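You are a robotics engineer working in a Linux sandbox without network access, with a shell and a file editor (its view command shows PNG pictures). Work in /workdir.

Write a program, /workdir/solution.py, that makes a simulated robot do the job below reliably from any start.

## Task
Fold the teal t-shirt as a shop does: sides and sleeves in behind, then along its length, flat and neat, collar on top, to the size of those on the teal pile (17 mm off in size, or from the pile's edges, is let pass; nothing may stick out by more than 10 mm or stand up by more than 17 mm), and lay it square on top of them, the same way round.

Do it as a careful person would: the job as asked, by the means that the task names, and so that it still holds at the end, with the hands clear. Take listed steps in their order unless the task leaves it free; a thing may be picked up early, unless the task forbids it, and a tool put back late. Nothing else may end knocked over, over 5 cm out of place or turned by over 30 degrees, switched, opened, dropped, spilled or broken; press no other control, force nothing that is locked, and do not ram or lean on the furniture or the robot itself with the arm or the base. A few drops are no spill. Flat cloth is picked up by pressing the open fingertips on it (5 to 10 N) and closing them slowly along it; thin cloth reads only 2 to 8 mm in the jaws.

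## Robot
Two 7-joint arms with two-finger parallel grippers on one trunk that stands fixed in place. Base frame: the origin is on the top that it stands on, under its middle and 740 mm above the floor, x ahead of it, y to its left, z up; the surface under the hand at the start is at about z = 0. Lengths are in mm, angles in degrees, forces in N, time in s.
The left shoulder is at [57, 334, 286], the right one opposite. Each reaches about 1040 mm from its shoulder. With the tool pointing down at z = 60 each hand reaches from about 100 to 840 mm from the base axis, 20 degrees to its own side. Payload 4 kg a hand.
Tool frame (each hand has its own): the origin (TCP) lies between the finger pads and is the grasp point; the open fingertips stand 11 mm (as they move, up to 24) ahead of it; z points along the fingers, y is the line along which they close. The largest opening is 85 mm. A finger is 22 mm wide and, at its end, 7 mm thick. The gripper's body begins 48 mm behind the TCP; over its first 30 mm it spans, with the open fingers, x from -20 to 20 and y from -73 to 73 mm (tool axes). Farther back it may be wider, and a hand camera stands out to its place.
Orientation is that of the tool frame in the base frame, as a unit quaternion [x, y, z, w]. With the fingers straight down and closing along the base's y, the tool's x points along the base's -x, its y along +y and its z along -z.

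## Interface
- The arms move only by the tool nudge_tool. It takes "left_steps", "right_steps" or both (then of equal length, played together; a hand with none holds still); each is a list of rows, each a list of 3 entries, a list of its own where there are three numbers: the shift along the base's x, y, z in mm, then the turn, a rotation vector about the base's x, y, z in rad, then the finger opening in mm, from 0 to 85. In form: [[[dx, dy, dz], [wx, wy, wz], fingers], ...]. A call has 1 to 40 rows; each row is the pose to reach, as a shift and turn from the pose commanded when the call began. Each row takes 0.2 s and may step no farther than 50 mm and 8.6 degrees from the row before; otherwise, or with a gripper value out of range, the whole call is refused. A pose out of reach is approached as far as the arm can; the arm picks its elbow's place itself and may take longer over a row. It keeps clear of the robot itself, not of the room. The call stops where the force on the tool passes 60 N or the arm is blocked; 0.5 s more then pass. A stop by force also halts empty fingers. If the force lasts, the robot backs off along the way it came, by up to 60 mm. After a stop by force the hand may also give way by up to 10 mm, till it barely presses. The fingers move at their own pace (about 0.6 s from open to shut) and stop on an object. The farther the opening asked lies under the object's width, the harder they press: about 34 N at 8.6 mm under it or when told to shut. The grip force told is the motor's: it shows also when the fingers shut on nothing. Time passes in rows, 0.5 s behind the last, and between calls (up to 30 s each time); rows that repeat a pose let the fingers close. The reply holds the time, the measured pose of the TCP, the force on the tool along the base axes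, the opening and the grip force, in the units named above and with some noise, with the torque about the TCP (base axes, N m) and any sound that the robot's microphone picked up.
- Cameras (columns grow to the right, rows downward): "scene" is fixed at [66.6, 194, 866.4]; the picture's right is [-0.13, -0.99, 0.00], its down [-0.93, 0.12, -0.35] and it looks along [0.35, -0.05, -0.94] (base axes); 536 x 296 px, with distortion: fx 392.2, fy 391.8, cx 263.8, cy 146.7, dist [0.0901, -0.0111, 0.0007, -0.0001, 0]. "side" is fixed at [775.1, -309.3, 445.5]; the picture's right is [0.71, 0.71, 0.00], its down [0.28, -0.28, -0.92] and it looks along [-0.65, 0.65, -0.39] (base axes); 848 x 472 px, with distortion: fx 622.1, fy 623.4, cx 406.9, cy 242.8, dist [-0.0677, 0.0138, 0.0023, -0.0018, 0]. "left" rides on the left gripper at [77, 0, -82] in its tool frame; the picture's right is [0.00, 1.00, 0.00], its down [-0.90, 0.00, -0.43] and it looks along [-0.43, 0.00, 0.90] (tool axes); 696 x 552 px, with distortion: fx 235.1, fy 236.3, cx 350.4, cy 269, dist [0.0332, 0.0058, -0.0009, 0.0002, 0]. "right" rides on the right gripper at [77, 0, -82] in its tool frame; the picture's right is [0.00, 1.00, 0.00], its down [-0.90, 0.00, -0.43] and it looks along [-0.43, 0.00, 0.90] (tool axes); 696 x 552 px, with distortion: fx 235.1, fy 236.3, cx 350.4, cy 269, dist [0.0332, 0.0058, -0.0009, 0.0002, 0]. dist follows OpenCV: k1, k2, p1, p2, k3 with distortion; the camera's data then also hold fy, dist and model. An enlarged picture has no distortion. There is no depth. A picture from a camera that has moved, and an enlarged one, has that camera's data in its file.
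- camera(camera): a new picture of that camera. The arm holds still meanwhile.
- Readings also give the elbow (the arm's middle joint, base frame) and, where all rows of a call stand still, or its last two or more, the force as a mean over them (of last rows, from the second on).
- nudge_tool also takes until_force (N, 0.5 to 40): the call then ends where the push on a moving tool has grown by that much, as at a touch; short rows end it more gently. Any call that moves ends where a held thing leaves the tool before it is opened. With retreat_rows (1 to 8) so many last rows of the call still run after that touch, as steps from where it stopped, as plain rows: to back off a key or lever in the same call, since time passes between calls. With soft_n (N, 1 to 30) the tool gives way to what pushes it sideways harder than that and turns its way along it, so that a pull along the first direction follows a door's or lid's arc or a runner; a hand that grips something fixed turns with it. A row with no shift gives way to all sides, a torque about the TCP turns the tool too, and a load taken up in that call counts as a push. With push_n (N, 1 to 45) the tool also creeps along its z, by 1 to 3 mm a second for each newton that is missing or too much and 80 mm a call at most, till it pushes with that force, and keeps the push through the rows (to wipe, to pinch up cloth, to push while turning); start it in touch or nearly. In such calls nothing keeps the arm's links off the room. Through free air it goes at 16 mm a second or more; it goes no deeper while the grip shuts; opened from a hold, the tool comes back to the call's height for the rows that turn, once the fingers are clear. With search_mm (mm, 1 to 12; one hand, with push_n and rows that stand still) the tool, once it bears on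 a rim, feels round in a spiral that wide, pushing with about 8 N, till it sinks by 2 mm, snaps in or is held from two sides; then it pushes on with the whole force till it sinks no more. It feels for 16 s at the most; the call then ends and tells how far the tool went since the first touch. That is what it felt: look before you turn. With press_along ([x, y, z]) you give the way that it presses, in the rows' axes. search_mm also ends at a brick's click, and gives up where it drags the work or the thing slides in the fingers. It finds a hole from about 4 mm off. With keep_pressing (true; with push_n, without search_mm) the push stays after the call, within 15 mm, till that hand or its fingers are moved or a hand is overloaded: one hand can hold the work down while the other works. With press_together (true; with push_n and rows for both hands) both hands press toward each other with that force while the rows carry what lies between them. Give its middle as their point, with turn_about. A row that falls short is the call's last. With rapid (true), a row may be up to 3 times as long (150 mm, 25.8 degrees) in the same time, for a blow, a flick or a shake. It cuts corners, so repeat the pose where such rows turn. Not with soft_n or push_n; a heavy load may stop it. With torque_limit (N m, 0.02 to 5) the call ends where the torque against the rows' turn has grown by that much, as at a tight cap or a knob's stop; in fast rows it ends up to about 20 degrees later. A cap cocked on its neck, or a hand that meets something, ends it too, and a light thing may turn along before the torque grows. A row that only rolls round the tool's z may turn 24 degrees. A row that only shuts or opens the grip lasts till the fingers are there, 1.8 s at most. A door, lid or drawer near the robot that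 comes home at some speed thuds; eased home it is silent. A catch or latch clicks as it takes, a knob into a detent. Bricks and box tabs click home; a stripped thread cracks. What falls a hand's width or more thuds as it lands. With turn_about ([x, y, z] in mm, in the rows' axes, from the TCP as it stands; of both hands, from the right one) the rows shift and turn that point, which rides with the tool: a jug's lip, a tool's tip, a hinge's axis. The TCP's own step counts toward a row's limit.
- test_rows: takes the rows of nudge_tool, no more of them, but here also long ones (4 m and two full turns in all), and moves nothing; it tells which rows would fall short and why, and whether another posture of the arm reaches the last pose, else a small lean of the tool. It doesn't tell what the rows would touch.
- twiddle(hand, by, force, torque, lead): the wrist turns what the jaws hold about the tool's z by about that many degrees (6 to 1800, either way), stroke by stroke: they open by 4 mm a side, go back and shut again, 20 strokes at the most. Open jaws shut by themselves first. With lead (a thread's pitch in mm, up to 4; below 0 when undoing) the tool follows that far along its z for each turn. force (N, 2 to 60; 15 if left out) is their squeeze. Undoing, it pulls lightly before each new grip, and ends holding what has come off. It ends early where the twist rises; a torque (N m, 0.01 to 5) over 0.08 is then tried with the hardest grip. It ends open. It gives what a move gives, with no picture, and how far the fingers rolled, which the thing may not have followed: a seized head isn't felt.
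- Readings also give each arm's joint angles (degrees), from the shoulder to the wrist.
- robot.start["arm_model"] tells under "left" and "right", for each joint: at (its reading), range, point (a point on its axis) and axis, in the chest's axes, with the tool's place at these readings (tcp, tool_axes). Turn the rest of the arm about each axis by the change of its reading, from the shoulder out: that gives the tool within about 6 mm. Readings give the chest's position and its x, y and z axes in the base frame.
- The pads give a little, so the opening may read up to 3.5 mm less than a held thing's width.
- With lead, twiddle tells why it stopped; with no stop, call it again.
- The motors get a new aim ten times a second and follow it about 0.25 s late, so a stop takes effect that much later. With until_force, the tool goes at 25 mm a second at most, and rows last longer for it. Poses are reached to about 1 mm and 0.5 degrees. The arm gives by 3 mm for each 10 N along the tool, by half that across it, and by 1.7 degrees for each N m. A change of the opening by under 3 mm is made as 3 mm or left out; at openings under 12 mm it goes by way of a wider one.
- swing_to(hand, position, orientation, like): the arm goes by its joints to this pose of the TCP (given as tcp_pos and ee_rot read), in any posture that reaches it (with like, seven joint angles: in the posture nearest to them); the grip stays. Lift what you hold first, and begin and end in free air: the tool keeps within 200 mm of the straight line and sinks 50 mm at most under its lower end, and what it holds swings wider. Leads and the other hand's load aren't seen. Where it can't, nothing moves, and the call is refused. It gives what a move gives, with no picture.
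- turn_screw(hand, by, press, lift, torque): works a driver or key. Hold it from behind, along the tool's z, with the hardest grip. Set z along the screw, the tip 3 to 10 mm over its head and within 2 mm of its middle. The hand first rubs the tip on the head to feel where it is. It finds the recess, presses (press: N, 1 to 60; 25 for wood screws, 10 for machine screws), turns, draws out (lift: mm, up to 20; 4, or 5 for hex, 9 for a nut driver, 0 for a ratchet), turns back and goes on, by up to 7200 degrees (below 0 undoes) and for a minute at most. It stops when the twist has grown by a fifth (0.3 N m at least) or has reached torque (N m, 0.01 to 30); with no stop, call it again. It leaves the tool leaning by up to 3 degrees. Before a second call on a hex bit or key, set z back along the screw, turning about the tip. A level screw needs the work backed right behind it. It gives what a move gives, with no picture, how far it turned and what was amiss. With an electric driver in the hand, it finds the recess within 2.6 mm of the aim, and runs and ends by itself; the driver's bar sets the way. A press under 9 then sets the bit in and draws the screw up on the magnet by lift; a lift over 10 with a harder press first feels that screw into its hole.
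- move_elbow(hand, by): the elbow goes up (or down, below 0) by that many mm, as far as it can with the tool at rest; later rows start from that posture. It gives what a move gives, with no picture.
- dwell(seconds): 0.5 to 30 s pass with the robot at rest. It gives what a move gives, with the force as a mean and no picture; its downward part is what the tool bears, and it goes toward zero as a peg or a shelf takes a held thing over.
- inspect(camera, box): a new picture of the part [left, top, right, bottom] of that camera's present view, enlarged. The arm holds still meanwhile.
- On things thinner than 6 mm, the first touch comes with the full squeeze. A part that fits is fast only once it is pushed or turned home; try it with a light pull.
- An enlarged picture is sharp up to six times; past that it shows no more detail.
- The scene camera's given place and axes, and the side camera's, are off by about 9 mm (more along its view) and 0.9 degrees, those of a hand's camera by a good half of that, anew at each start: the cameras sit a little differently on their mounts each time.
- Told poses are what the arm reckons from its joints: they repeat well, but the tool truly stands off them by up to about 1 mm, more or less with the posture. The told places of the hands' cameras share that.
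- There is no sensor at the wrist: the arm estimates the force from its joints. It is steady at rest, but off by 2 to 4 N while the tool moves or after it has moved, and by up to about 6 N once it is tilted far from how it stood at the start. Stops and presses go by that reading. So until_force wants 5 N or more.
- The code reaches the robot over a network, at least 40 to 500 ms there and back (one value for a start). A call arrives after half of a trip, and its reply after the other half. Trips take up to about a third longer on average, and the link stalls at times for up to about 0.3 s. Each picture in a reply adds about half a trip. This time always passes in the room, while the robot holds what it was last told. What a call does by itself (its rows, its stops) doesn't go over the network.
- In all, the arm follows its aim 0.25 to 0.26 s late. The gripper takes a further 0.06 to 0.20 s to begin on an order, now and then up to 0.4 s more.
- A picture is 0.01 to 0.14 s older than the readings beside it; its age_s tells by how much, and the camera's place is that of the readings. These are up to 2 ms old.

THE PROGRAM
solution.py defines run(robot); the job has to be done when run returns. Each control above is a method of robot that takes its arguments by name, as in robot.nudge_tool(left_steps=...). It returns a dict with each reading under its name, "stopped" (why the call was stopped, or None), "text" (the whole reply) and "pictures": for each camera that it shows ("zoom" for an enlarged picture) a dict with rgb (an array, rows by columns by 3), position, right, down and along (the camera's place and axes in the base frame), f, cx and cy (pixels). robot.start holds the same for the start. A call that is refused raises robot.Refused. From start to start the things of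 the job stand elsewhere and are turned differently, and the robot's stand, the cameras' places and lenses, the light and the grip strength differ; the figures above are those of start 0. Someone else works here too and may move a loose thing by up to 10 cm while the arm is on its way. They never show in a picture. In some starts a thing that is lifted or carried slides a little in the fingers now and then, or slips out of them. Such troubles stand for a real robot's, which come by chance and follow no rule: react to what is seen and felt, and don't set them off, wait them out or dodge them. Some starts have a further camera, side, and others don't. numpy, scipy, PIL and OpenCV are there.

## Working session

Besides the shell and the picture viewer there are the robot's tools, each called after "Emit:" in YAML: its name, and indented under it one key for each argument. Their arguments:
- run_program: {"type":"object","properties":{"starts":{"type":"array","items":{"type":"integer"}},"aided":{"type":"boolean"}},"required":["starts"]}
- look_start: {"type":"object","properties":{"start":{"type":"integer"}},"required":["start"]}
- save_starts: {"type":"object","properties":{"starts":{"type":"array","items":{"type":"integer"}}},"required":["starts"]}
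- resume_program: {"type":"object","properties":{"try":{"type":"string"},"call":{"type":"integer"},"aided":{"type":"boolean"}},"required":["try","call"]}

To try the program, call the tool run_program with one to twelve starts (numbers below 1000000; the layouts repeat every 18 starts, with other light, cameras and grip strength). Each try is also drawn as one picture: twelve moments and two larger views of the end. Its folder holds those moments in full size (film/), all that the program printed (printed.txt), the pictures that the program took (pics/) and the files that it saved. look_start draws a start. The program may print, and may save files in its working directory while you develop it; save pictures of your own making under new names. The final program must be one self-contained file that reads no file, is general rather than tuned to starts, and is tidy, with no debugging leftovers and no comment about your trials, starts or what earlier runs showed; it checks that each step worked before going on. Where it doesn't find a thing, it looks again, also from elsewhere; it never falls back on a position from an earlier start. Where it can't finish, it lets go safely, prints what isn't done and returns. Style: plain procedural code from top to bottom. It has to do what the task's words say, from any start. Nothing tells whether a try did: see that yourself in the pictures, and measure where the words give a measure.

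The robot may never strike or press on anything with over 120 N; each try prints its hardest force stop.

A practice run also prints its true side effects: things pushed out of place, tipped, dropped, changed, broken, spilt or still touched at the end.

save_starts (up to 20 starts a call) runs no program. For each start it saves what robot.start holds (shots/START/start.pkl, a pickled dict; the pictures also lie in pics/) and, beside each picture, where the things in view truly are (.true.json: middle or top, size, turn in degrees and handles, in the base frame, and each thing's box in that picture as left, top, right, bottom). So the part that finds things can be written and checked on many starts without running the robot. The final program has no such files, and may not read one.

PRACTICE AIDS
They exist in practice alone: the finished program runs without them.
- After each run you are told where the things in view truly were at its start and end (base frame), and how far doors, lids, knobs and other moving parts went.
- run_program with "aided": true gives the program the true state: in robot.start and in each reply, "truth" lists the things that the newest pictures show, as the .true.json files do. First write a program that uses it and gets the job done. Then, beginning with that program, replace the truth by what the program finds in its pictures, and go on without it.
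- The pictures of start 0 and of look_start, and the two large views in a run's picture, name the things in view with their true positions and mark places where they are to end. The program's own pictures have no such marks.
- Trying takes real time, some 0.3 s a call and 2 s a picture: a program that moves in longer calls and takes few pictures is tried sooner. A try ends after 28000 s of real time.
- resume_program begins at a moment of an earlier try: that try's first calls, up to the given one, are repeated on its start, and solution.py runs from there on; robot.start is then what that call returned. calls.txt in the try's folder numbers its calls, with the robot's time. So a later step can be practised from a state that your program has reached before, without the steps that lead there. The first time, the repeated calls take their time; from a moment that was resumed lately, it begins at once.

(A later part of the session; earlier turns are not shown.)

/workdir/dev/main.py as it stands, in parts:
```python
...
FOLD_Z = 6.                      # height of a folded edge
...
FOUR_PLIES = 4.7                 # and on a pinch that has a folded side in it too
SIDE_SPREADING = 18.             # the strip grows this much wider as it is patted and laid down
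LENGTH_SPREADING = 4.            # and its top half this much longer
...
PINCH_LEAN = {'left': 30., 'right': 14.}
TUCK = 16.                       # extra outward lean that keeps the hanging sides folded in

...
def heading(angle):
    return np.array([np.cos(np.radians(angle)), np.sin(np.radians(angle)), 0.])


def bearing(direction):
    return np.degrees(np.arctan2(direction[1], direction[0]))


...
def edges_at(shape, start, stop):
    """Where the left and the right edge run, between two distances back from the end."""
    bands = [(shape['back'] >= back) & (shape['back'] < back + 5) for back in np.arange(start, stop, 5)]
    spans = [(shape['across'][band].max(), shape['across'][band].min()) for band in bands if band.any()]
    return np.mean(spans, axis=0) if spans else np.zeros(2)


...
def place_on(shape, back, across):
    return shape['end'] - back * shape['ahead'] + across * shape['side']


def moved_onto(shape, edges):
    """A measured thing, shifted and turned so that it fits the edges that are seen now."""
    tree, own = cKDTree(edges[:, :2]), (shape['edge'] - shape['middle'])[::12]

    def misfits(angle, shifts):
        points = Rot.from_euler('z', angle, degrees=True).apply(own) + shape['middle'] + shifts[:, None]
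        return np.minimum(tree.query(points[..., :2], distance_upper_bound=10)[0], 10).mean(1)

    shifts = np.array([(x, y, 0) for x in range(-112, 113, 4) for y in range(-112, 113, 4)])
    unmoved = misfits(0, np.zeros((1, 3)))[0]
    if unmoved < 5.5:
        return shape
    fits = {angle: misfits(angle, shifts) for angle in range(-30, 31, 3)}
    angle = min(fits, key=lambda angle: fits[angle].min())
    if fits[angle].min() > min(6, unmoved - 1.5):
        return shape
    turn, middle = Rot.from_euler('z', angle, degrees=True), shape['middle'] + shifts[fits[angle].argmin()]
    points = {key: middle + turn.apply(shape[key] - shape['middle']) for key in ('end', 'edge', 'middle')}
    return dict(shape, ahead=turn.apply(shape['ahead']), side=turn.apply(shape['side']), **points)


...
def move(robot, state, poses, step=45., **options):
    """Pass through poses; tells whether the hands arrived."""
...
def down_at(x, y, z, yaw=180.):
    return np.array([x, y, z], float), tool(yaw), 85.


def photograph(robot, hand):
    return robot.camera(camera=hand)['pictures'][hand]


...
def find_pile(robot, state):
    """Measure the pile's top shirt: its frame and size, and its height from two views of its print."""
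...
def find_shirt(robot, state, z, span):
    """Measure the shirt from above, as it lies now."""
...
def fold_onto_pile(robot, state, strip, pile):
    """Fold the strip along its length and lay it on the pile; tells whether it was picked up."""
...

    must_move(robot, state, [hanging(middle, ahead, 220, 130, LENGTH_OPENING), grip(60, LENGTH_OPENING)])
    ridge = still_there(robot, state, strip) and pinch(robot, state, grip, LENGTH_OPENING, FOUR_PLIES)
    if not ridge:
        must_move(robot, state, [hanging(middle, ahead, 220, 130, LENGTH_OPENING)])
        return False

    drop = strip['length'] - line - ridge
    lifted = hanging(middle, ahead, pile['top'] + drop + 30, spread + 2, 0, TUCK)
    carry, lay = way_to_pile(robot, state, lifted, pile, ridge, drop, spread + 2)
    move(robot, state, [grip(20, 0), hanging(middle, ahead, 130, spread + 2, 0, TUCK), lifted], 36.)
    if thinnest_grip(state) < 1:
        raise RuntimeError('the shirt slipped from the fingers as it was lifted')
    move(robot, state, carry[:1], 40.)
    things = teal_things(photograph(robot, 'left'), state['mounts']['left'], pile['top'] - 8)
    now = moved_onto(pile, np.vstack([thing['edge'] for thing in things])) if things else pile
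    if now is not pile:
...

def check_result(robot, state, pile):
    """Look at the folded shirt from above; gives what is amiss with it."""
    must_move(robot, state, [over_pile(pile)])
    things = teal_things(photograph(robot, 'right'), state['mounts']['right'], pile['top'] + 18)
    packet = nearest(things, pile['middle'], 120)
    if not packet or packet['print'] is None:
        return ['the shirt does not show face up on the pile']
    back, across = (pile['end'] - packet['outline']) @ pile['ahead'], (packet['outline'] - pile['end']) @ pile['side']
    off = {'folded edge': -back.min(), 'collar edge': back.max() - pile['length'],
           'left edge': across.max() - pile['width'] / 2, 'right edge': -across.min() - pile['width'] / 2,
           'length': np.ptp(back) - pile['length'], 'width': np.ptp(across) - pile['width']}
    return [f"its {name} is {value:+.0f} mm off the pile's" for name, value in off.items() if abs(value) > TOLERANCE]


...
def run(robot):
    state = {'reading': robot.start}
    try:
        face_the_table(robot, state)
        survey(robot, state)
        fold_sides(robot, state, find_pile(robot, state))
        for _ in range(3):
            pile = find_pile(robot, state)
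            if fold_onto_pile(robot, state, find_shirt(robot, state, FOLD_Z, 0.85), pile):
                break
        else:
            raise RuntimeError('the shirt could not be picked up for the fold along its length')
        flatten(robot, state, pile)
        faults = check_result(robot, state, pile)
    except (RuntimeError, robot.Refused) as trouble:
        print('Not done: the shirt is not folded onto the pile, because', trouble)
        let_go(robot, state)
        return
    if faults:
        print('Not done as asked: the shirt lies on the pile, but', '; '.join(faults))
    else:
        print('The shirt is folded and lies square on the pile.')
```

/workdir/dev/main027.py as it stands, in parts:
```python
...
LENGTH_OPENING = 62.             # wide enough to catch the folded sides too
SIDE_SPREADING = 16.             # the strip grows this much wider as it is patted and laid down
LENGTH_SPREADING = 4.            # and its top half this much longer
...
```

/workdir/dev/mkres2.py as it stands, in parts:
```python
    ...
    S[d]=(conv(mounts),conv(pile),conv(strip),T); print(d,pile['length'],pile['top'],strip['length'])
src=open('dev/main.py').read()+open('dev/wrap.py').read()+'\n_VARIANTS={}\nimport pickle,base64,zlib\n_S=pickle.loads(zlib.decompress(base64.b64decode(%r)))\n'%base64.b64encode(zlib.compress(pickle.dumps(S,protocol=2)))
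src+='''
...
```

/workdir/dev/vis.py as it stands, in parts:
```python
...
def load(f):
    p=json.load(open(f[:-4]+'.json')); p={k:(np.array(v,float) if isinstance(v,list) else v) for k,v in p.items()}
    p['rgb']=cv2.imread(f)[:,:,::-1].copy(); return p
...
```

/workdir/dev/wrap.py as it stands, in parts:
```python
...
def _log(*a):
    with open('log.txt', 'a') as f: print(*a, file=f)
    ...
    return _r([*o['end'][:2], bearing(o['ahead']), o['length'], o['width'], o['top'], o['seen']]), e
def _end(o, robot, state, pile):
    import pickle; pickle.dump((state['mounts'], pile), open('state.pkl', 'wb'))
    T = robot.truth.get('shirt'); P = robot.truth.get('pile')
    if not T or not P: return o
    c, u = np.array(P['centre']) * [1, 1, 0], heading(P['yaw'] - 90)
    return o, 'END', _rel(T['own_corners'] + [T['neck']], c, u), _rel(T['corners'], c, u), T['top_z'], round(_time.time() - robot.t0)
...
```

```bash
cd /workdir && python3 - <<'E'
s=open('dev/main.py').read()
def rep(a,b,n=1):
    global s
    assert s.count(a)==n,(a,s.count(a))
    s=s.replace(a,b)
rep("SIDE_SPREADING = 18. ","SIDE_SPREADING = 16. ")
rep("TUCK = 16. ","TUCK = 22. ")
rep("spread + 2","spread",4)
rep('''    if fits[angle].min() > min(6, unmoved - 1.5):
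        return shape
    turn, middle = Rot.from_euler('z', angle, degrees=True), shape['middle'] + shifts[fits[angle].argmin()]
''','''    shift = shifts[fits[angle].argmin()]
    if fits[angle].min() > min(6, unmoved - 1.5) or (np.linalg.norm(shift) < 14 and abs(angle) < 7):
        return shape
    turn, middle = Rot.from_euler('z', angle, degrees=True), shape['middle'] + shift
''')
rep('''    """A measured thing, shifted and turned so that it fits the edges that are seen now."""
''','''    """A measured thing, shifted and turned to fit the edges that are seen now, if it has clearly moved."""
''')
rep("def check_result(robot, state, pile):","def check_result(robot, state, pile, strip):")
rep('''    return [f"its {name} is''','''    # Beside a shirt that is too narrow the pile's edges look like its own, so that is judged from the strip.
    body = np.ptp(edges_at(strip, strip['length'] / 2, strip['length'] - 40)) + SIDE_SPREADING / 2
    off['width at the chest'] = min(0, body - pile['width'])
    return [f"its {name} is''')
rep('''            pile = find_pile(robot, state)
            if fold_onto_pile(robot, state, find_shirt(robot, state, FOLD_Z, 0.85), pile):
''','''            pile, strip = find_pile(robot, state), find_shirt(robot, state, FOLD_Z, 0.85)
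            if fold_onto_pile(robot, state, strip, pile):
''')
rep("faults = check_result(robot, state, pile)","faults = check_result(robot, state, pile, strip)")
open('dev/main.py','w').write(s)
w=open('dev/wrap.py').read().replace("def _end(o, robot, state, pile):","def _end(o, robot, state, pile, *a):")
open('dev/wrap.py','w').write(w)
E
python3 - <<'E'
import sys,pickle; sys.path.insert(0,'/workdir/dev')
from main import *
D=pickle.load(open('/tmp/recheck.pkl','rb'))
print('false moves:',sum(moved_onto(p,e) is not p for p,e in D.values()),'of',len(D))
rng=np.random.default_rng(0); err=[]
for p,e in list(D.values())[::5]:
    sh=np.append(heading(rng.uniform(0,360))[:2]*rng.uniform(25,100),0)
    q=dict(p,**{k:p[k]+sh for k in ('end','edge','middle')}); n=moved_onto(q,e); err.append(round(float(np.linalg.norm(n['end']-p['end']))))
print('errors after a true move:',err)
E
cat dev/main.py dev/wrap.py > solution.py; cat >> solution.py <<'E'
_VARIANTS={}
_pat = pat
def pat(robot, state, spots, turn, low):
    if list(spots) == ['right']:
        photograph(robot, 'right'); _log('## TOP pre', robot.truth['shirt']['top_z'])
    _pat(robot, state, spots, turn, low)
_cr = check_result
def check_result(robot, state, pile, strip):
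    for a in (-75, 75, 0):
        p = place_on(pile, pile['length'] / 2 + 15, a)
        move(robot, state, [{'right': down_at(p[0], p[1], pile['top'] + 150, 180 + bearing(pile['ahead']))}])
        photograph(robot, 'right')
    return _cr(robot, state, pile, strip)
E
python3 -c "import solution"; awk 'length>120' dev/main.py; head -30 dev/hmap2.py
```

```text
false moves: 0 of 60
errors after a true move: [3, 2, 5, 6, 2, 2, 3, 4, 3, 2, 3, 1]
import os,sys,glob,json,pickle; sys.path.insert(0,'dev')
from vis import *
from main import camera_pose
# usage: out run idxlist(comma sets;) starts
out=sys.argv[1]; run=sys.argv[2]; sets=[[int(i) for i in t.split(',')] for t in sys.argv[3].split(':')]; rows=[]
res=1.; g=np.arange(140,-140,-res); U,V=np.meshgrid(g,g,indexing='ij')
for s in sys.argv[4:]:
    T=[t for f in glob.glob('shots/%d/pics/*.true.json'%(int(s)%18)) for t in json.load(open(f))['things']]
    pile=max([t for t in T if t['name'].startswith('folded')],key=lambda t:t['centre'][2])
    b=np.radians(pile['yaw']-90); u=np.array([np.cos(b),np.sin(b),0]); v=np.array([-np.sin(b),np.cos(b),0]); c=np.array(pile['centre'])*[1,1,0]
    mounts=pickle.load(open('runs/%s_start%s/state.pkl'%(run,s),'rb'))[0]
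    fs=sorted(glob.glob('runs/%s_start%s/pics/*_right.png'%(run,s))); ims=[]
    for idx in sets:
        ps=[load(fs[i]) for i in idx]
        for p in ps:
            pl,ax=camera_pose(p,mounts['right']); p['position']=pl; p['right'],p['down'],p['along']=ax.T
        zs=np.arange(36,92,1.); cost=[]
        for z in zs:
            P=c+U[...,None]*u+V[...,None]*v+[0,0,z]; I=[]
            for p in ps:
                uv=project(p,P).astype(np.float32); im=cv2.remap(p['rgb'].astype(np.float32).sum(2),uv[...,0],uv[...,1],cv2.INTER_LINEAR)
                im=np.log(im+10); im=cv2.GaussianBlur(im,(0,0),.7)-cv2.GaussianBlur(im,(0,0),2.5); im/=np.sqrt(cv2.GaussianBlur(im*im,(0,0),4))+1e-4; I.append(im)
            cost.append(cv2.GaussianBlur(I[0]*I[2]+I[1]*I[2]+.5*I[0]*I[1],(0,0),6))
        cost=np.array(cost); H=zs[cost.argmax(0)]; conf=cost.max(0)
        im=cv2.applyColorMap(np.clip((H-42)/42*255,0,255).astype(np.uint8),cv2.COLORMAP_TURBO); im[conf<.25]=0
        px=lambda a,b:(int((140-b)/res),int((140-a)/res))
        uv=project(ps[2],c+U[...,None]*u+V[...,None]*v+[0,0,56]).astype(np.float32); ph=cv2.remap(ps[2]['rgb'],uv[...,0],uv[...,1],cv2.INTER_CUBIC)[:,:,::-1]
        ph=np.clip(ph*1.5,0,255).astype(np.uint8).copy()
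        for q in (im,ph): cv2.rectangle(q,px(114.5,94.5),px(-114.5,-94.5),(255,255,255),1)
        for a in range(-80,101,36):
```

Emit:
run_program:
  starts: [9002,9003,9004,9006,9007,9009,9010,9013,9014,9015,9016,9017]
  aided: true

```text
start 9002: the program ran to its end; ended at 315 s after 118 calls; force stops 0; side effects: none; picture: runs/052_start9002/film.png
truly, at the start (base frame, mm): teal t-shirt middle [339.0, 79.0, 2.0], its own corners (two of the hem, then the upper outer ends) [[542.0, -121.0, 2.0], [593.0, 208.0, 2.0], [265.0, 346.0, 3.0], [187.0, -153.0, 3.0]], the middle of its top edge [139.0, 110.0, 2.0], 100% lying open; folded teal t-shirt middle [335.0, -401.0, 31.0], turned 86.0 degrees; folded teal t-shirt middle [326.0, -388.0, 10.0], turned 83.0 degrees
truly, at the end (base frame, mm): teal t-shirt middle [346.0, -404.0, 52.0], its own corners (two of the hem, then the upper outer ends) [[243.0, -401.0, 50.0], [254.0, -382.0, 60.0], [285.0, -454.0, 56.0], [295.0, -383.0, 55.0]], the middle of its top edge [240.0, -395.0, 56.0], 27% lying open; folded teal t-shirt middle [335.0, -401.0, 31.0], turned 86.0 degrees; folded teal t-shirt middle [326.0, -388.0, 10.0], turned 83.0 degrees
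The shirt is folded and lies square on the pile.

start 9003: the program ran to its end; ended at 300 s after 112 calls; force stops 0; side effects: none; picture: runs/052_start9003/film.png
truly, at the start (base frame, mm): teal t-shirt middle [387.0, 34.0, 2.0], its own corners (two of the hem, then the upper outer ends) [[614.0, -139.0, 2.0], [623.0, 194.0, 2.0], [279.0, 289.0, 3.0], [266.0, -215.0, 3.0]], the middle of its top edge [184.0, 39.0, 2.0], 100% lying open; folded teal t-shirt middle [342.0, -345.0, 31.0], turned 117.0 degrees; folded teal t-shirt middle [330.0, -340.0, 10.0], turned 115.0 degrees
truly, at the end (base frame, mm): teal t-shirt middle [352.0, -342.0, 53.0], its own corners (two of the hem, then the upper outer ends) [[273.0, -397.0, 46.0], [255.0, -375.0, 51.0], [339.0, -412.0, 58.0], [304.0, -356.0, 54.0]], the middle of its top edge [254.0, -391.0, 55.0], 28% lying open; folded teal t-shirt middle [342.0, -345.0, 31.0], turned 117.0 degrees; folded teal t-shirt middle [330.0, -340.0, 10.0], turned 115.0 degrees
The shirt is folded and lies square on the pile.

start 9004: the program ran to its end; ended at 324 s after 118 calls; force stops 0; side effects: none; picture: runs/052_start9004/film.png
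truly, at the start (base frame, mm): teal t-shirt middle [322.0, 60.0, 2.0], its own corners (two of the hem, then the upper outer ends) [[537.0, -128.0, 2.0], [568.0, 204.0, 2.0], [231.0, 322.0, 3.0], [184.0, -181.0, 3.0]], the middle of its top edge [120.0, 79.0, 2.0], 100% lying open; folded teal t-shirt middle [313.0, -357.0, 31.0], turned 65.0 degrees; folded teal t-shirt middle [308.0, -351.0, 10.0], turned 62.0 degrees
truly, at the end (base frame, mm): teal t-shirt middle [323.0, -359.0, 53.0], its own corners (two of the hem, then the upper outer ends) [[227.0, -331.0, 50.0], [240.0, -327.0, 57.0], [251.0, -353.0, 61.0], [277.0, -344.0, 53.0]], the middle of its top edge [231.0, -304.0, 54.0], 28% lying open; folded teal t-shirt middle [313.0, -357.0, 31.0], turned 65.0 degrees; folded teal t-shirt middle [308.0, -351.0, 10.0], turned 62.0 degrees
The shirt is folded and lies square on the pile.

start 9006: the program ran to its end; ended at 322 s after 124 calls; force stops 0; side effects: none; picture: runs/052_start9006/film.png
truly, at the start (base frame, mm): teal t-shirt middle [320.0, 54.0, 2.0], its own corners (two of the hem, then the upper outer ends) [[568.0, -87.0, 2.0], [532.0, 244.0, 2.0], [179.0, 293.0, 3.0], [235.0, -208.0, 2.0]], the middle of its top edge [118.0, 33.0, 2.0], 100% lying open; folded teal t-shirt middle [312.0, -365.0, 31.0], turned 117.0 degrees; folded teal t-shirt middle [300.0, -359.0, 10.0], turned 114.0 degrees
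truly, at the end (base frame, mm): teal t-shirt middle [317.0, -356.0, 54.0], its own corners (two of the hem, then the upper outer ends) [[252.0, -407.0, 43.0], [233.0, -384.0, 53.0], [292.0, -429.0, 61.0], [277.0, -363.0, 50.0]], the middle of its top edge [215.0, -401.0, 43.0], 27% lying open; folded teal t-shirt middle [313.0, -365.0, 31.0], turned 117.0 degrees; folded teal t-shirt middle [300.0, -359.0, 10.0], turned 114.0 degrees
The shirt is folded and lies square on the pile.

start 9007: the program ran to its end; ended at 326 s after 112 calls; force stops 0; side effects: none; picture: runs/052_start9007/film.png
truly, at the start (base frame, mm): teal t-shirt middle [352.0, 103.0, 2.0], its own corners (two of the hem, then the upper outer ends) [[584.0, -63.0, 2.0], [583.0, 270.0, 2.0], [236.0, 354.0, 3.0], [238.0, -150.0, 3.0]], the middle of its top edge [149.0, 102.0, 2.0], 100% lying open; folded teal t-shirt middle [321.0, -362.0, 31.0], turned 61.0 degrees; folded teal t-shirt middle [318.0, -355.0, 10.0], turned 58.0 degrees
truly, at the end (base frame, mm): teal t-shirt middle [330.0, -370.0, 53.0], its own corners (two of the hem, then the upper outer ends) [[240.0, -322.0, 53.0], [251.0, -323.0, 58.0], [251.0, -387.0, 57.0], [322.0, -313.0, 51.0]], the middle of its top edge [234.0, -322.0, 57.0], 27% lying open; folded teal t-shirt middle [321.0, -362.0, 31.0], turned 61.0 degrees; folded teal t-shirt middle [318.0, -355.0, 10.0], turned 58.0 degrees
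The shirt is folded and lies square on the pile.

start 9009: the program ran to its end; ended at 342 s after 118 calls; force stops 0; side effects: none; picture: runs/052_start9009/film.png
truly, at the start (base frame, mm): teal t-shirt middle [299.0, 94.0, 2.0], its own corners (two of the hem, then the upper outer ends) [[538.0, -62.0, 2.0], [522.0, 271.0, 2.0], [173.0, 340.0, 3.0], [196.0, -164.0, 3.0]], the middle of its top edge [96.0, 84.0, 2.0], 100% lying open; folded teal t-shirt middle [338.0, -391.0, 31.0], turned 95.0 degrees; folded teal t-shirt middle [325.0, -388.0, 10.0], turned 93.0 degrees
truly, at the end (base frame, mm): teal t-shirt middle [349.0, -398.0, 52.0], its own corners (two of the hem, then the upper outer ends) [[254.0, -411.0, 52.0], [256.0, -394.0, 53.0], [319.0, -470.0, 55.0], [301.0, -402.0, 49.0]], the middle of its top edge [244.0, -424.0, 52.0], 27% lying open; folded teal t-shirt middle [338.0, -391.0, 31.0], turned 95.0 degrees; folded teal t-shirt middle [325.0, -388.0, 10.0], turned 93.0 degrees
The shirt is folded and lies square on the pile.

start 9010: the program ran to its end; ended at 320 s after 119 calls; force stops 0; side effects: none; picture: runs/052_start9010/film.png
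truly, at the start (base frame, mm): teal t-shirt middle [301.0, 79.0, 2.0], its own corners (two of the hem, then the upper outer ends) [[515.0, -109.0, 2.0], [547.0, 223.0, 2.0], [211.0, 342.0, 3.0], [162.0, -161.0, 3.0]], the middle of its top edge [99.0, 99.0, 2.0], 100% lying open; folded teal t-shirt middle [317.0, -398.0, 31.0], turned 102.0 degrees; folded teal t-shirt middle [303.0, -398.0, 10.0], turned 99.0 degrees
truly, at the end (base frame, mm): teal t-shirt middle [330.0, -399.0, 53.0], its own corners (two of the hem, then the upper outer ends) [[236.0, -439.0, 43.0], [227.0, -407.0, 49.0], [302.0, -462.0, 58.0], [286.0, -406.0, 49.0]], the middle of its top edge [224.0, -422.0, 53.0], 27% lying open; folded teal t-shirt middle [317.0, -398.0, 31.0], turned 102.0 degrees; folded teal t-shirt middle [303.0, -398.0, 10.0], turned 99.0 degrees
The shirt is folded and lies square on the pile.

start 9013: the program ran to its end; ended at 328 s after 112 calls; force stops 0; side effects: none; picture: runs/052_start9013/film.png
truly, at the start (base frame, mm): teal t-shirt middle [361.0, 96.0, 2.0], its own corners (two of the hem, then the upper outer ends) [[607.0, -47.0, 2.0], [576.0, 284.0, 2.0], [223.0, 336.0, 3.0], [271.0, -166.0, 3.0]], the middle of its top edge [159.0, 77.0, 2.0], 100% lying open; folded teal t-shirt middle [328.0, -420.0, 31.0], turned 91.0 degrees; folded teal t-shirt middle [317.0, -412.0, 10.0], turned 89.0 degrees
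truly, at the end (base frame, mm): teal t-shirt middle [339.0, -422.0, 53.0], its own corners (two of the hem, then the upper outer ends) [[245.0, -440.0, 52.0], [232.0, -406.0, 51.0], [295.0, -483.0, 57.0], [287.0, -390.0, 55.0]], the middle of its top edge [230.0, -429.0, 57.0], 27% lying open; folded teal t-shirt middle [328.0, -420.0, 31.0], turned 91.0 degrees; folded teal t-shirt middle [317.0, -412.0, 10.0], turned 89.0 degrees
The shirt is folded and lies square on the pile.

start 9014: the program ran to its end; ended at 321 s after 118 calls; force stops 0; side effects: none; picture: runs/052_start9014/film.png
truly, at the start (base frame, mm): teal t-shirt middle [344.0, 73.0, 2.0], its own corners (two of the hem, then the upper outer ends) [[584.0, -81.0, 2.0], [566.0, 251.0, 2.0], [216.0, 318.0, 3.0], [243.0, -186.0, 3.0]], the middle of its top edge [141.0, 62.0, 2.0], 100% lying open; folded teal t-shirt middle [378.0, -401.0, 31.0], turned 122.0 degrees; folded teal t-shirt middle [366.0, -397.0, 10.0], turned 119.0 degrees
truly, at the end (base frame, mm): teal t-shirt middle [386.0, -397.0, 53.0], its own corners (two of the hem, then the upper outer ends) [[300.0, -449.0, 52.0], [301.0, -431.0, 49.0], [365.0, -469.0, 55.0], [321.0, -421.0, 57.0]], the middle of its top edge [296.0, -458.0, 55.0], 28% lying open; folded teal t-shirt middle [378.0, -401.0, 31.0], turned 122.0 degrees; folded teal t-shirt middle [366.0, -397.0, 10.0], turned 119.0 degrees
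The shirt is folded and lies square on the pile.

start 9015: the program ran to its end; ended at 309 s after 112 calls; force stops 0; side effects: none; picture: runs/052_start9015/film.png
truly, at the start (base frame, mm): teal t-shirt middle [386.0, 96.0, 2.0], its own corners (two of the hem, then the upper outer ends) [[623.0, -63.0, 2.0], [612.0, 269.0, 2.0], [263.0, 344.0, 3.0], [279.0, -160.0, 3.0]], the middle of its top edge [183.0, 89.0, 2.0], 100% lying open; folded teal t-shirt middle [390.0, -340.0, 31.0], turned 104.0 degrees; folded teal t-shirt middle [377.0, -341.0, 10.0], turned 101.0 degrees
truly, at the end (base frame, mm): teal t-shirt middle [402.0, -336.0, 52.0], its own corners (two of the hem, then the upper outer ends) [[304.0, -392.0, 53.0], [290.0, -342.0, 54.0], [359.0, -392.0, 55.0], [362.0, -322.0, 52.0]], the middle of its top edge [302.0, -365.0, 60.0], 28% lying open; folded teal t-shirt middle [390.0, -340.0, 31.0], turned 104.0 degrees; folded teal t-shirt middle [377.0, -341.0, 10.0], turned 101.0 degrees
The shirt is folded and lies square on the pile.

start 9016: the program ran to its end; ended at 297 s after 112 calls; force stops 0; side effects: none; picture: runs/052_start9016/film.png
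truly, at the start (base frame, mm): teal t-shirt middle [381.0, 65.0, 2.0], its own corners (two of the hem, then the upper outer ends) [[619.0, -93.0, 2.0], [606.0, 240.0, 2.0], [256.0, 312.0, 3.0], [276.0, -192.0, 3.0]], the middle of its top edge [178.0, 57.0, 2.0], 100% lying open; folded teal t-shirt middle [337.0, -411.0, 31.0], turned 95.0 degrees; folded teal t-shirt middle [323.0, -407.0, 10.0], turned 92.0 degrees
truly, at the end (base frame, mm): teal t-shirt middle [343.0, -410.0, 53.0], its own corners (two of the hem, then the upper outer ends) [[257.0, -428.0, 50.0], [248.0, -406.0, 55.0], [276.0, -453.0, 63.0], [293.0, -430.0, 50.0]], the middle of its top edge [236.0, -417.0, 46.0], 28% lying open; folded teal t-shirt middle [337.0, -411.0, 31.0], turned 95.0 degrees; folded teal t-shirt middle [323.0, -407.0, 10.0], turned 92.0 degrees
The shirt is folded and lies square on the pile.

start 9017: the program ran to its end; ended at 337 s after 118 calls; force stops 0; side effects: none; picture: runs/052_start9017/film.png
truly, at the start (base frame, mm): teal t-shirt middle [322.0, 71.0, 2.0], its own corners (two of the hem, then the upper outer ends) [[509.0, -144.0, 2.0], [586.0, 179.0, 2.0], [269.0, 343.0, 3.0], [152.0, -147.0, 3.0]], the middle of its top edge [125.0, 118.0, 2.0], 100% lying open; folded teal t-shirt middle [326.0, -382.0, 31.0], turned 65.0 degrees; folded teal t-shirt middle [322.0, -376.0, 10.0], turned 63.0 degrees
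truly, at the end (base frame, mm): teal t-shirt middle [334.0, -392.0, 54.0], its own corners (two of the hem, then the upper outer ends) [[249.0, -363.0, 44.0], [249.0, -343.0, 51.0], [268.0, -430.0, 57.0], [296.0, -364.0, 53.0]], the middle of its top edge [230.0, -351.0, 55.0], 27% lying open; folded teal t-shirt middle [326.0, -382.0, 31.0], turned 65.0 degrees; folded teal t-shirt middle [322.0, -376.0, 10.0], turned 63.0 degrees
The shirt is folded and lies square on the pile.
```

```bash
cd /workdir && python3 dev/extent.py 052; python3 dev/final_view.py /tmp/f052.png 052; for d in runs/052_start*; do echo ${d: -4} $(grep "TOP pre" $d/log.txt | cut -c8-) $(grep END $d/log.txt | sed -e 's/.*END., //' -e 's/\]\], \[\[.*\]\],/]]/' | tr -d ' ') tests $(grep -c TEST $d/log.txt) $(grep -c TEXT $d/log.txt); done
```

```text
  9002   117  -113  -103    96  -105   230   201   175   191   194    -2    -2
  9003   117  -121  -106    94  -103   238   197   176   188   196     1    -4
  9004   119  -113  -103   107   -94   232   201   184   191   199    -1     7
  9006   117  -117  -102   104   -86   234   191   175   181   189     5     9
  9007   120  -118  -103    89  -102   239   191   174   182   190    -4    -6
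  9009   119  -120  -102    87  -107   238   194   171   186   193    -3   -10
  9010   116  -116  -102    91   -98   232   189   176   186   188    -2    -4
  9013   119  -122  -106    93  -105   241   197   173   189   196     1    -5
  9014   117  -118  -108    93  -102   236   196   176   192   192    -0    -3
  9015   118  -119  -102   103   -99   237   202   180   194   196     1     4
  9016   116  -119  -101   104   -92   235   195   173   184   194     3     6
  9017   117  -118  -106    86  -100   235   186   175   180   185    -2    -7
        fold  tips  neck  left right     L     W    wF    wM    wS    cF    cS
   052   118  -118  -104    96   -99   236   195   176   187   193    -0    -1
    sd   1.2   2.7   2.0   7.0   5.8   3.0   4.9   3.2   4.4   4.0   2.5   5.9
9002 pre 80.0 [[-92,-6,50],[-82,13,60],[-46,-56,56],[-41,15,55],[-95,-1,56]]69.0,2483) tests 1 0
9003 pre 77.0 [[-85,-15,46],[-91,13,51],[-33,-58,58],[-39,7,54],[-99,-1,55]]70.0,2465) tests 1 0
9004 pre 77.0 [[-89,-13,50],[-79,-4,57],[-58,-23,61],[-38,-3,53],[-97,13,54]]72.0,2509) tests 1 0
9006 pre 83.0 [[-73,-10,43],[-80,19,53],[-48,-47,61],[-31,18,50],[-104,12,43]]74.0,2449) tests 7 1
9007 pre 75.0 [[-90,-4,53],[-80,0,58],[-49,-56,57],[-23,43,51],[-95,-7,57]]72.0,2409) tests 1 0
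9009 pre 77.0 [[-85,-13,52],[-82,4,53],[-26,-77,55],[-38,-8,49],[-97,-25,52]]71.0,2416) tests 1 0
9010 pre 75.0 [[-88,-23,43],[-90,10,49],[-28,-59,58],[-32,-1,49],[-96,-4,53]]71.0,2520) tests 2 0
9013 pre 78.0 [[-83,-19,52],[-96,16,51],[-34,-62,57],[-40,31,55],[-98,-7,57]]69.0,2337) tests 1 0
9014 pre 76.0 [[-92,1,52],[-81,15,49],[-47,-51,55],[-59,13,57],[-100,-5,55]]71.0,2528) tests 1 1
9015 pre 82.0 [[-96,-30,53],[-98,22,54],[-43,-43,55],[-23,24,52],[-91,-3,60]]69.0,2264) tests 1 0
9016 pre 74.0 [[-81,-10,50],[-88,13,55],[-64,-37,63],[-45,-15,50],[-101,3,46]]71.0,2347) tests 1 0
9017 pre 79.0 [[-78,-15,44],[-86,3,51],[-32,-68,57],[-35,4,53],[-100,-12,55]]71.0,2517) tests 1 0
```

View /tmp/f052.png

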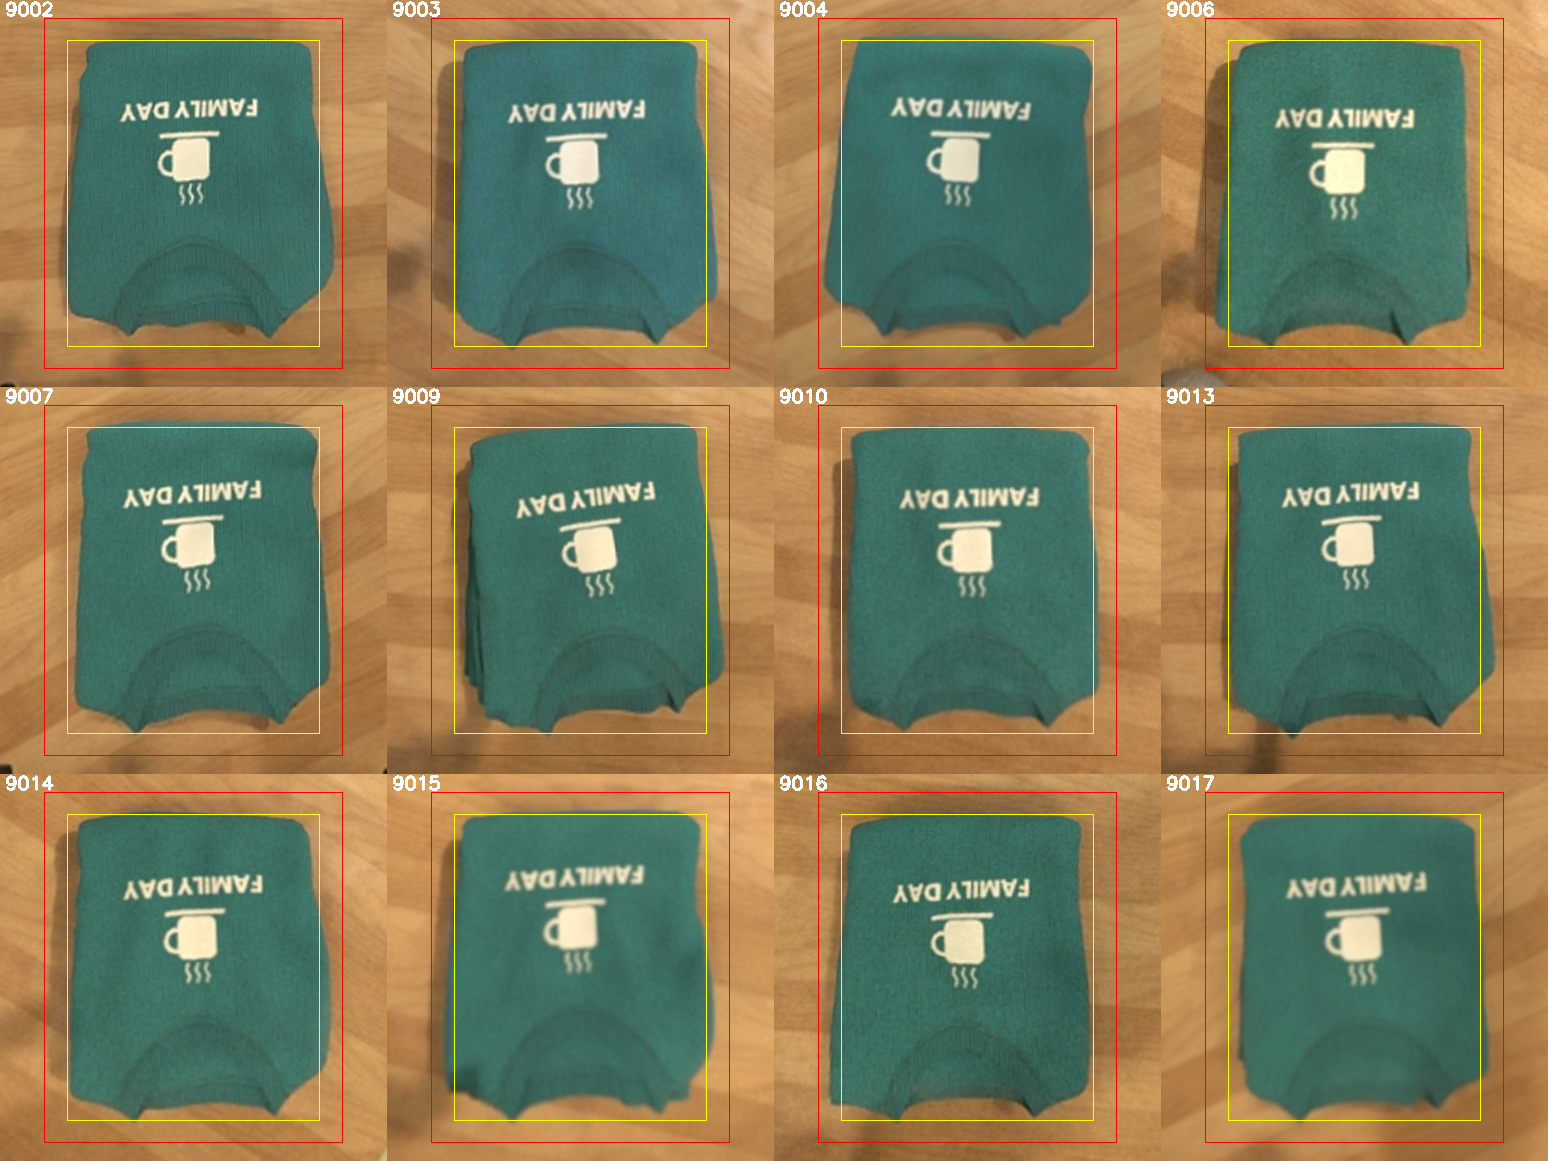

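```bash
cd /workdir && wc -l dev/main.py && diff dev/main039.py dev/main.py
```

```text
697 dev/main.py
27c27
< SIDE_SPREADING = 18.             # the strip grows this much wider as it is patted and laid down
---
> SIDE_SPREADING = 16.             # the strip grows this much wider as it is patted and laid down
32c32
< TUCK = 16.                       # extra outward lean that keeps the hanging sides folded in
---
> TUCK = 22.                       # extra outward lean that keeps the hanging sides folded in
207c207
<     """A measured thing, shifted and turned so that it fits the edges that are seen now."""
---
>     """A measured thing, shifted and turned to fit the edges that are seen now, if it has clearly moved."""
220c220,221
<     if fits[angle].min() > min(6, unmoved - 1.5):
---
>     shift = shifts[fits[angle].argmin()]
>     if fits[angle].min() > min(6, unmoved - 1.5) or (np.linalg.norm(shift) < 14 and abs(angle) < 7):
222c223
<     turn, middle = Rot.from_euler('z', angle, degrees=True), shape['middle'] + shifts[fits[angle].argmin()]
---
>     turn, middle = Rot.from_euler('z', angle, degrees=True), shape['middle'] + shift
606,608c607,609
<     lifted = hanging(middle, ahead, pile['top'] + drop + 30, spread + 2, 0, TUCK)
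<     carry, lay = way_to_pile(robot, state, lifted, pile, ridge, drop, spread + 2)
<     move(robot, state, [grip(20, 0), hanging(middle, ahead, 130, spread + 2, 0, TUCK), lifted], 36.)
---
>     lifted = hanging(middle, ahead, pile['top'] + drop + 30, spread, 0, TUCK)
>     carry, lay = way_to_pile(robot, state, lifted, pile, ridge, drop, spread)
>     move(robot, state, [grip(20, 0), hanging(middle, ahead, 130, spread, 0, TUCK), lifted], 36.)
616c617
<         carry, lay = way_to_pile(robot, state, carry[0], pile, ridge, drop, spread + 2)
---
>         carry, lay = way_to_pile(robot, state, carry[0], pile, ridge, drop, spread)
647c648
< def check_result(robot, state, pile):
---
> def check_result(robot, state, pile, strip):
657a659,661
>     # Beside a shirt that is too narrow the pile's edges look like its own, so that is judged from the strip.
>     body = np.ptp(edges_at(strip, strip['length'] / 2, strip['length'] - 40)) + SIDE_SPREADING / 2
>     off['width at the chest'] = min(0, body - pile['width'])
679,680c683,684
<             pile = find_pile(robot, state)
<             if fold_onto_pile(robot, state, find_shirt(robot, state, FOLD_Z, 0.85), pile):
---
>             pile, strip = find_pile(robot, state), find_shirt(robot, state, FOLD_Z, 0.85)
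>             if fold_onto_pile(robot, state, strip, pile):
685c689
<         faults = check_result(robot, state, pile)
---
>         faults = check_result(robot, state, pile, strip)
```

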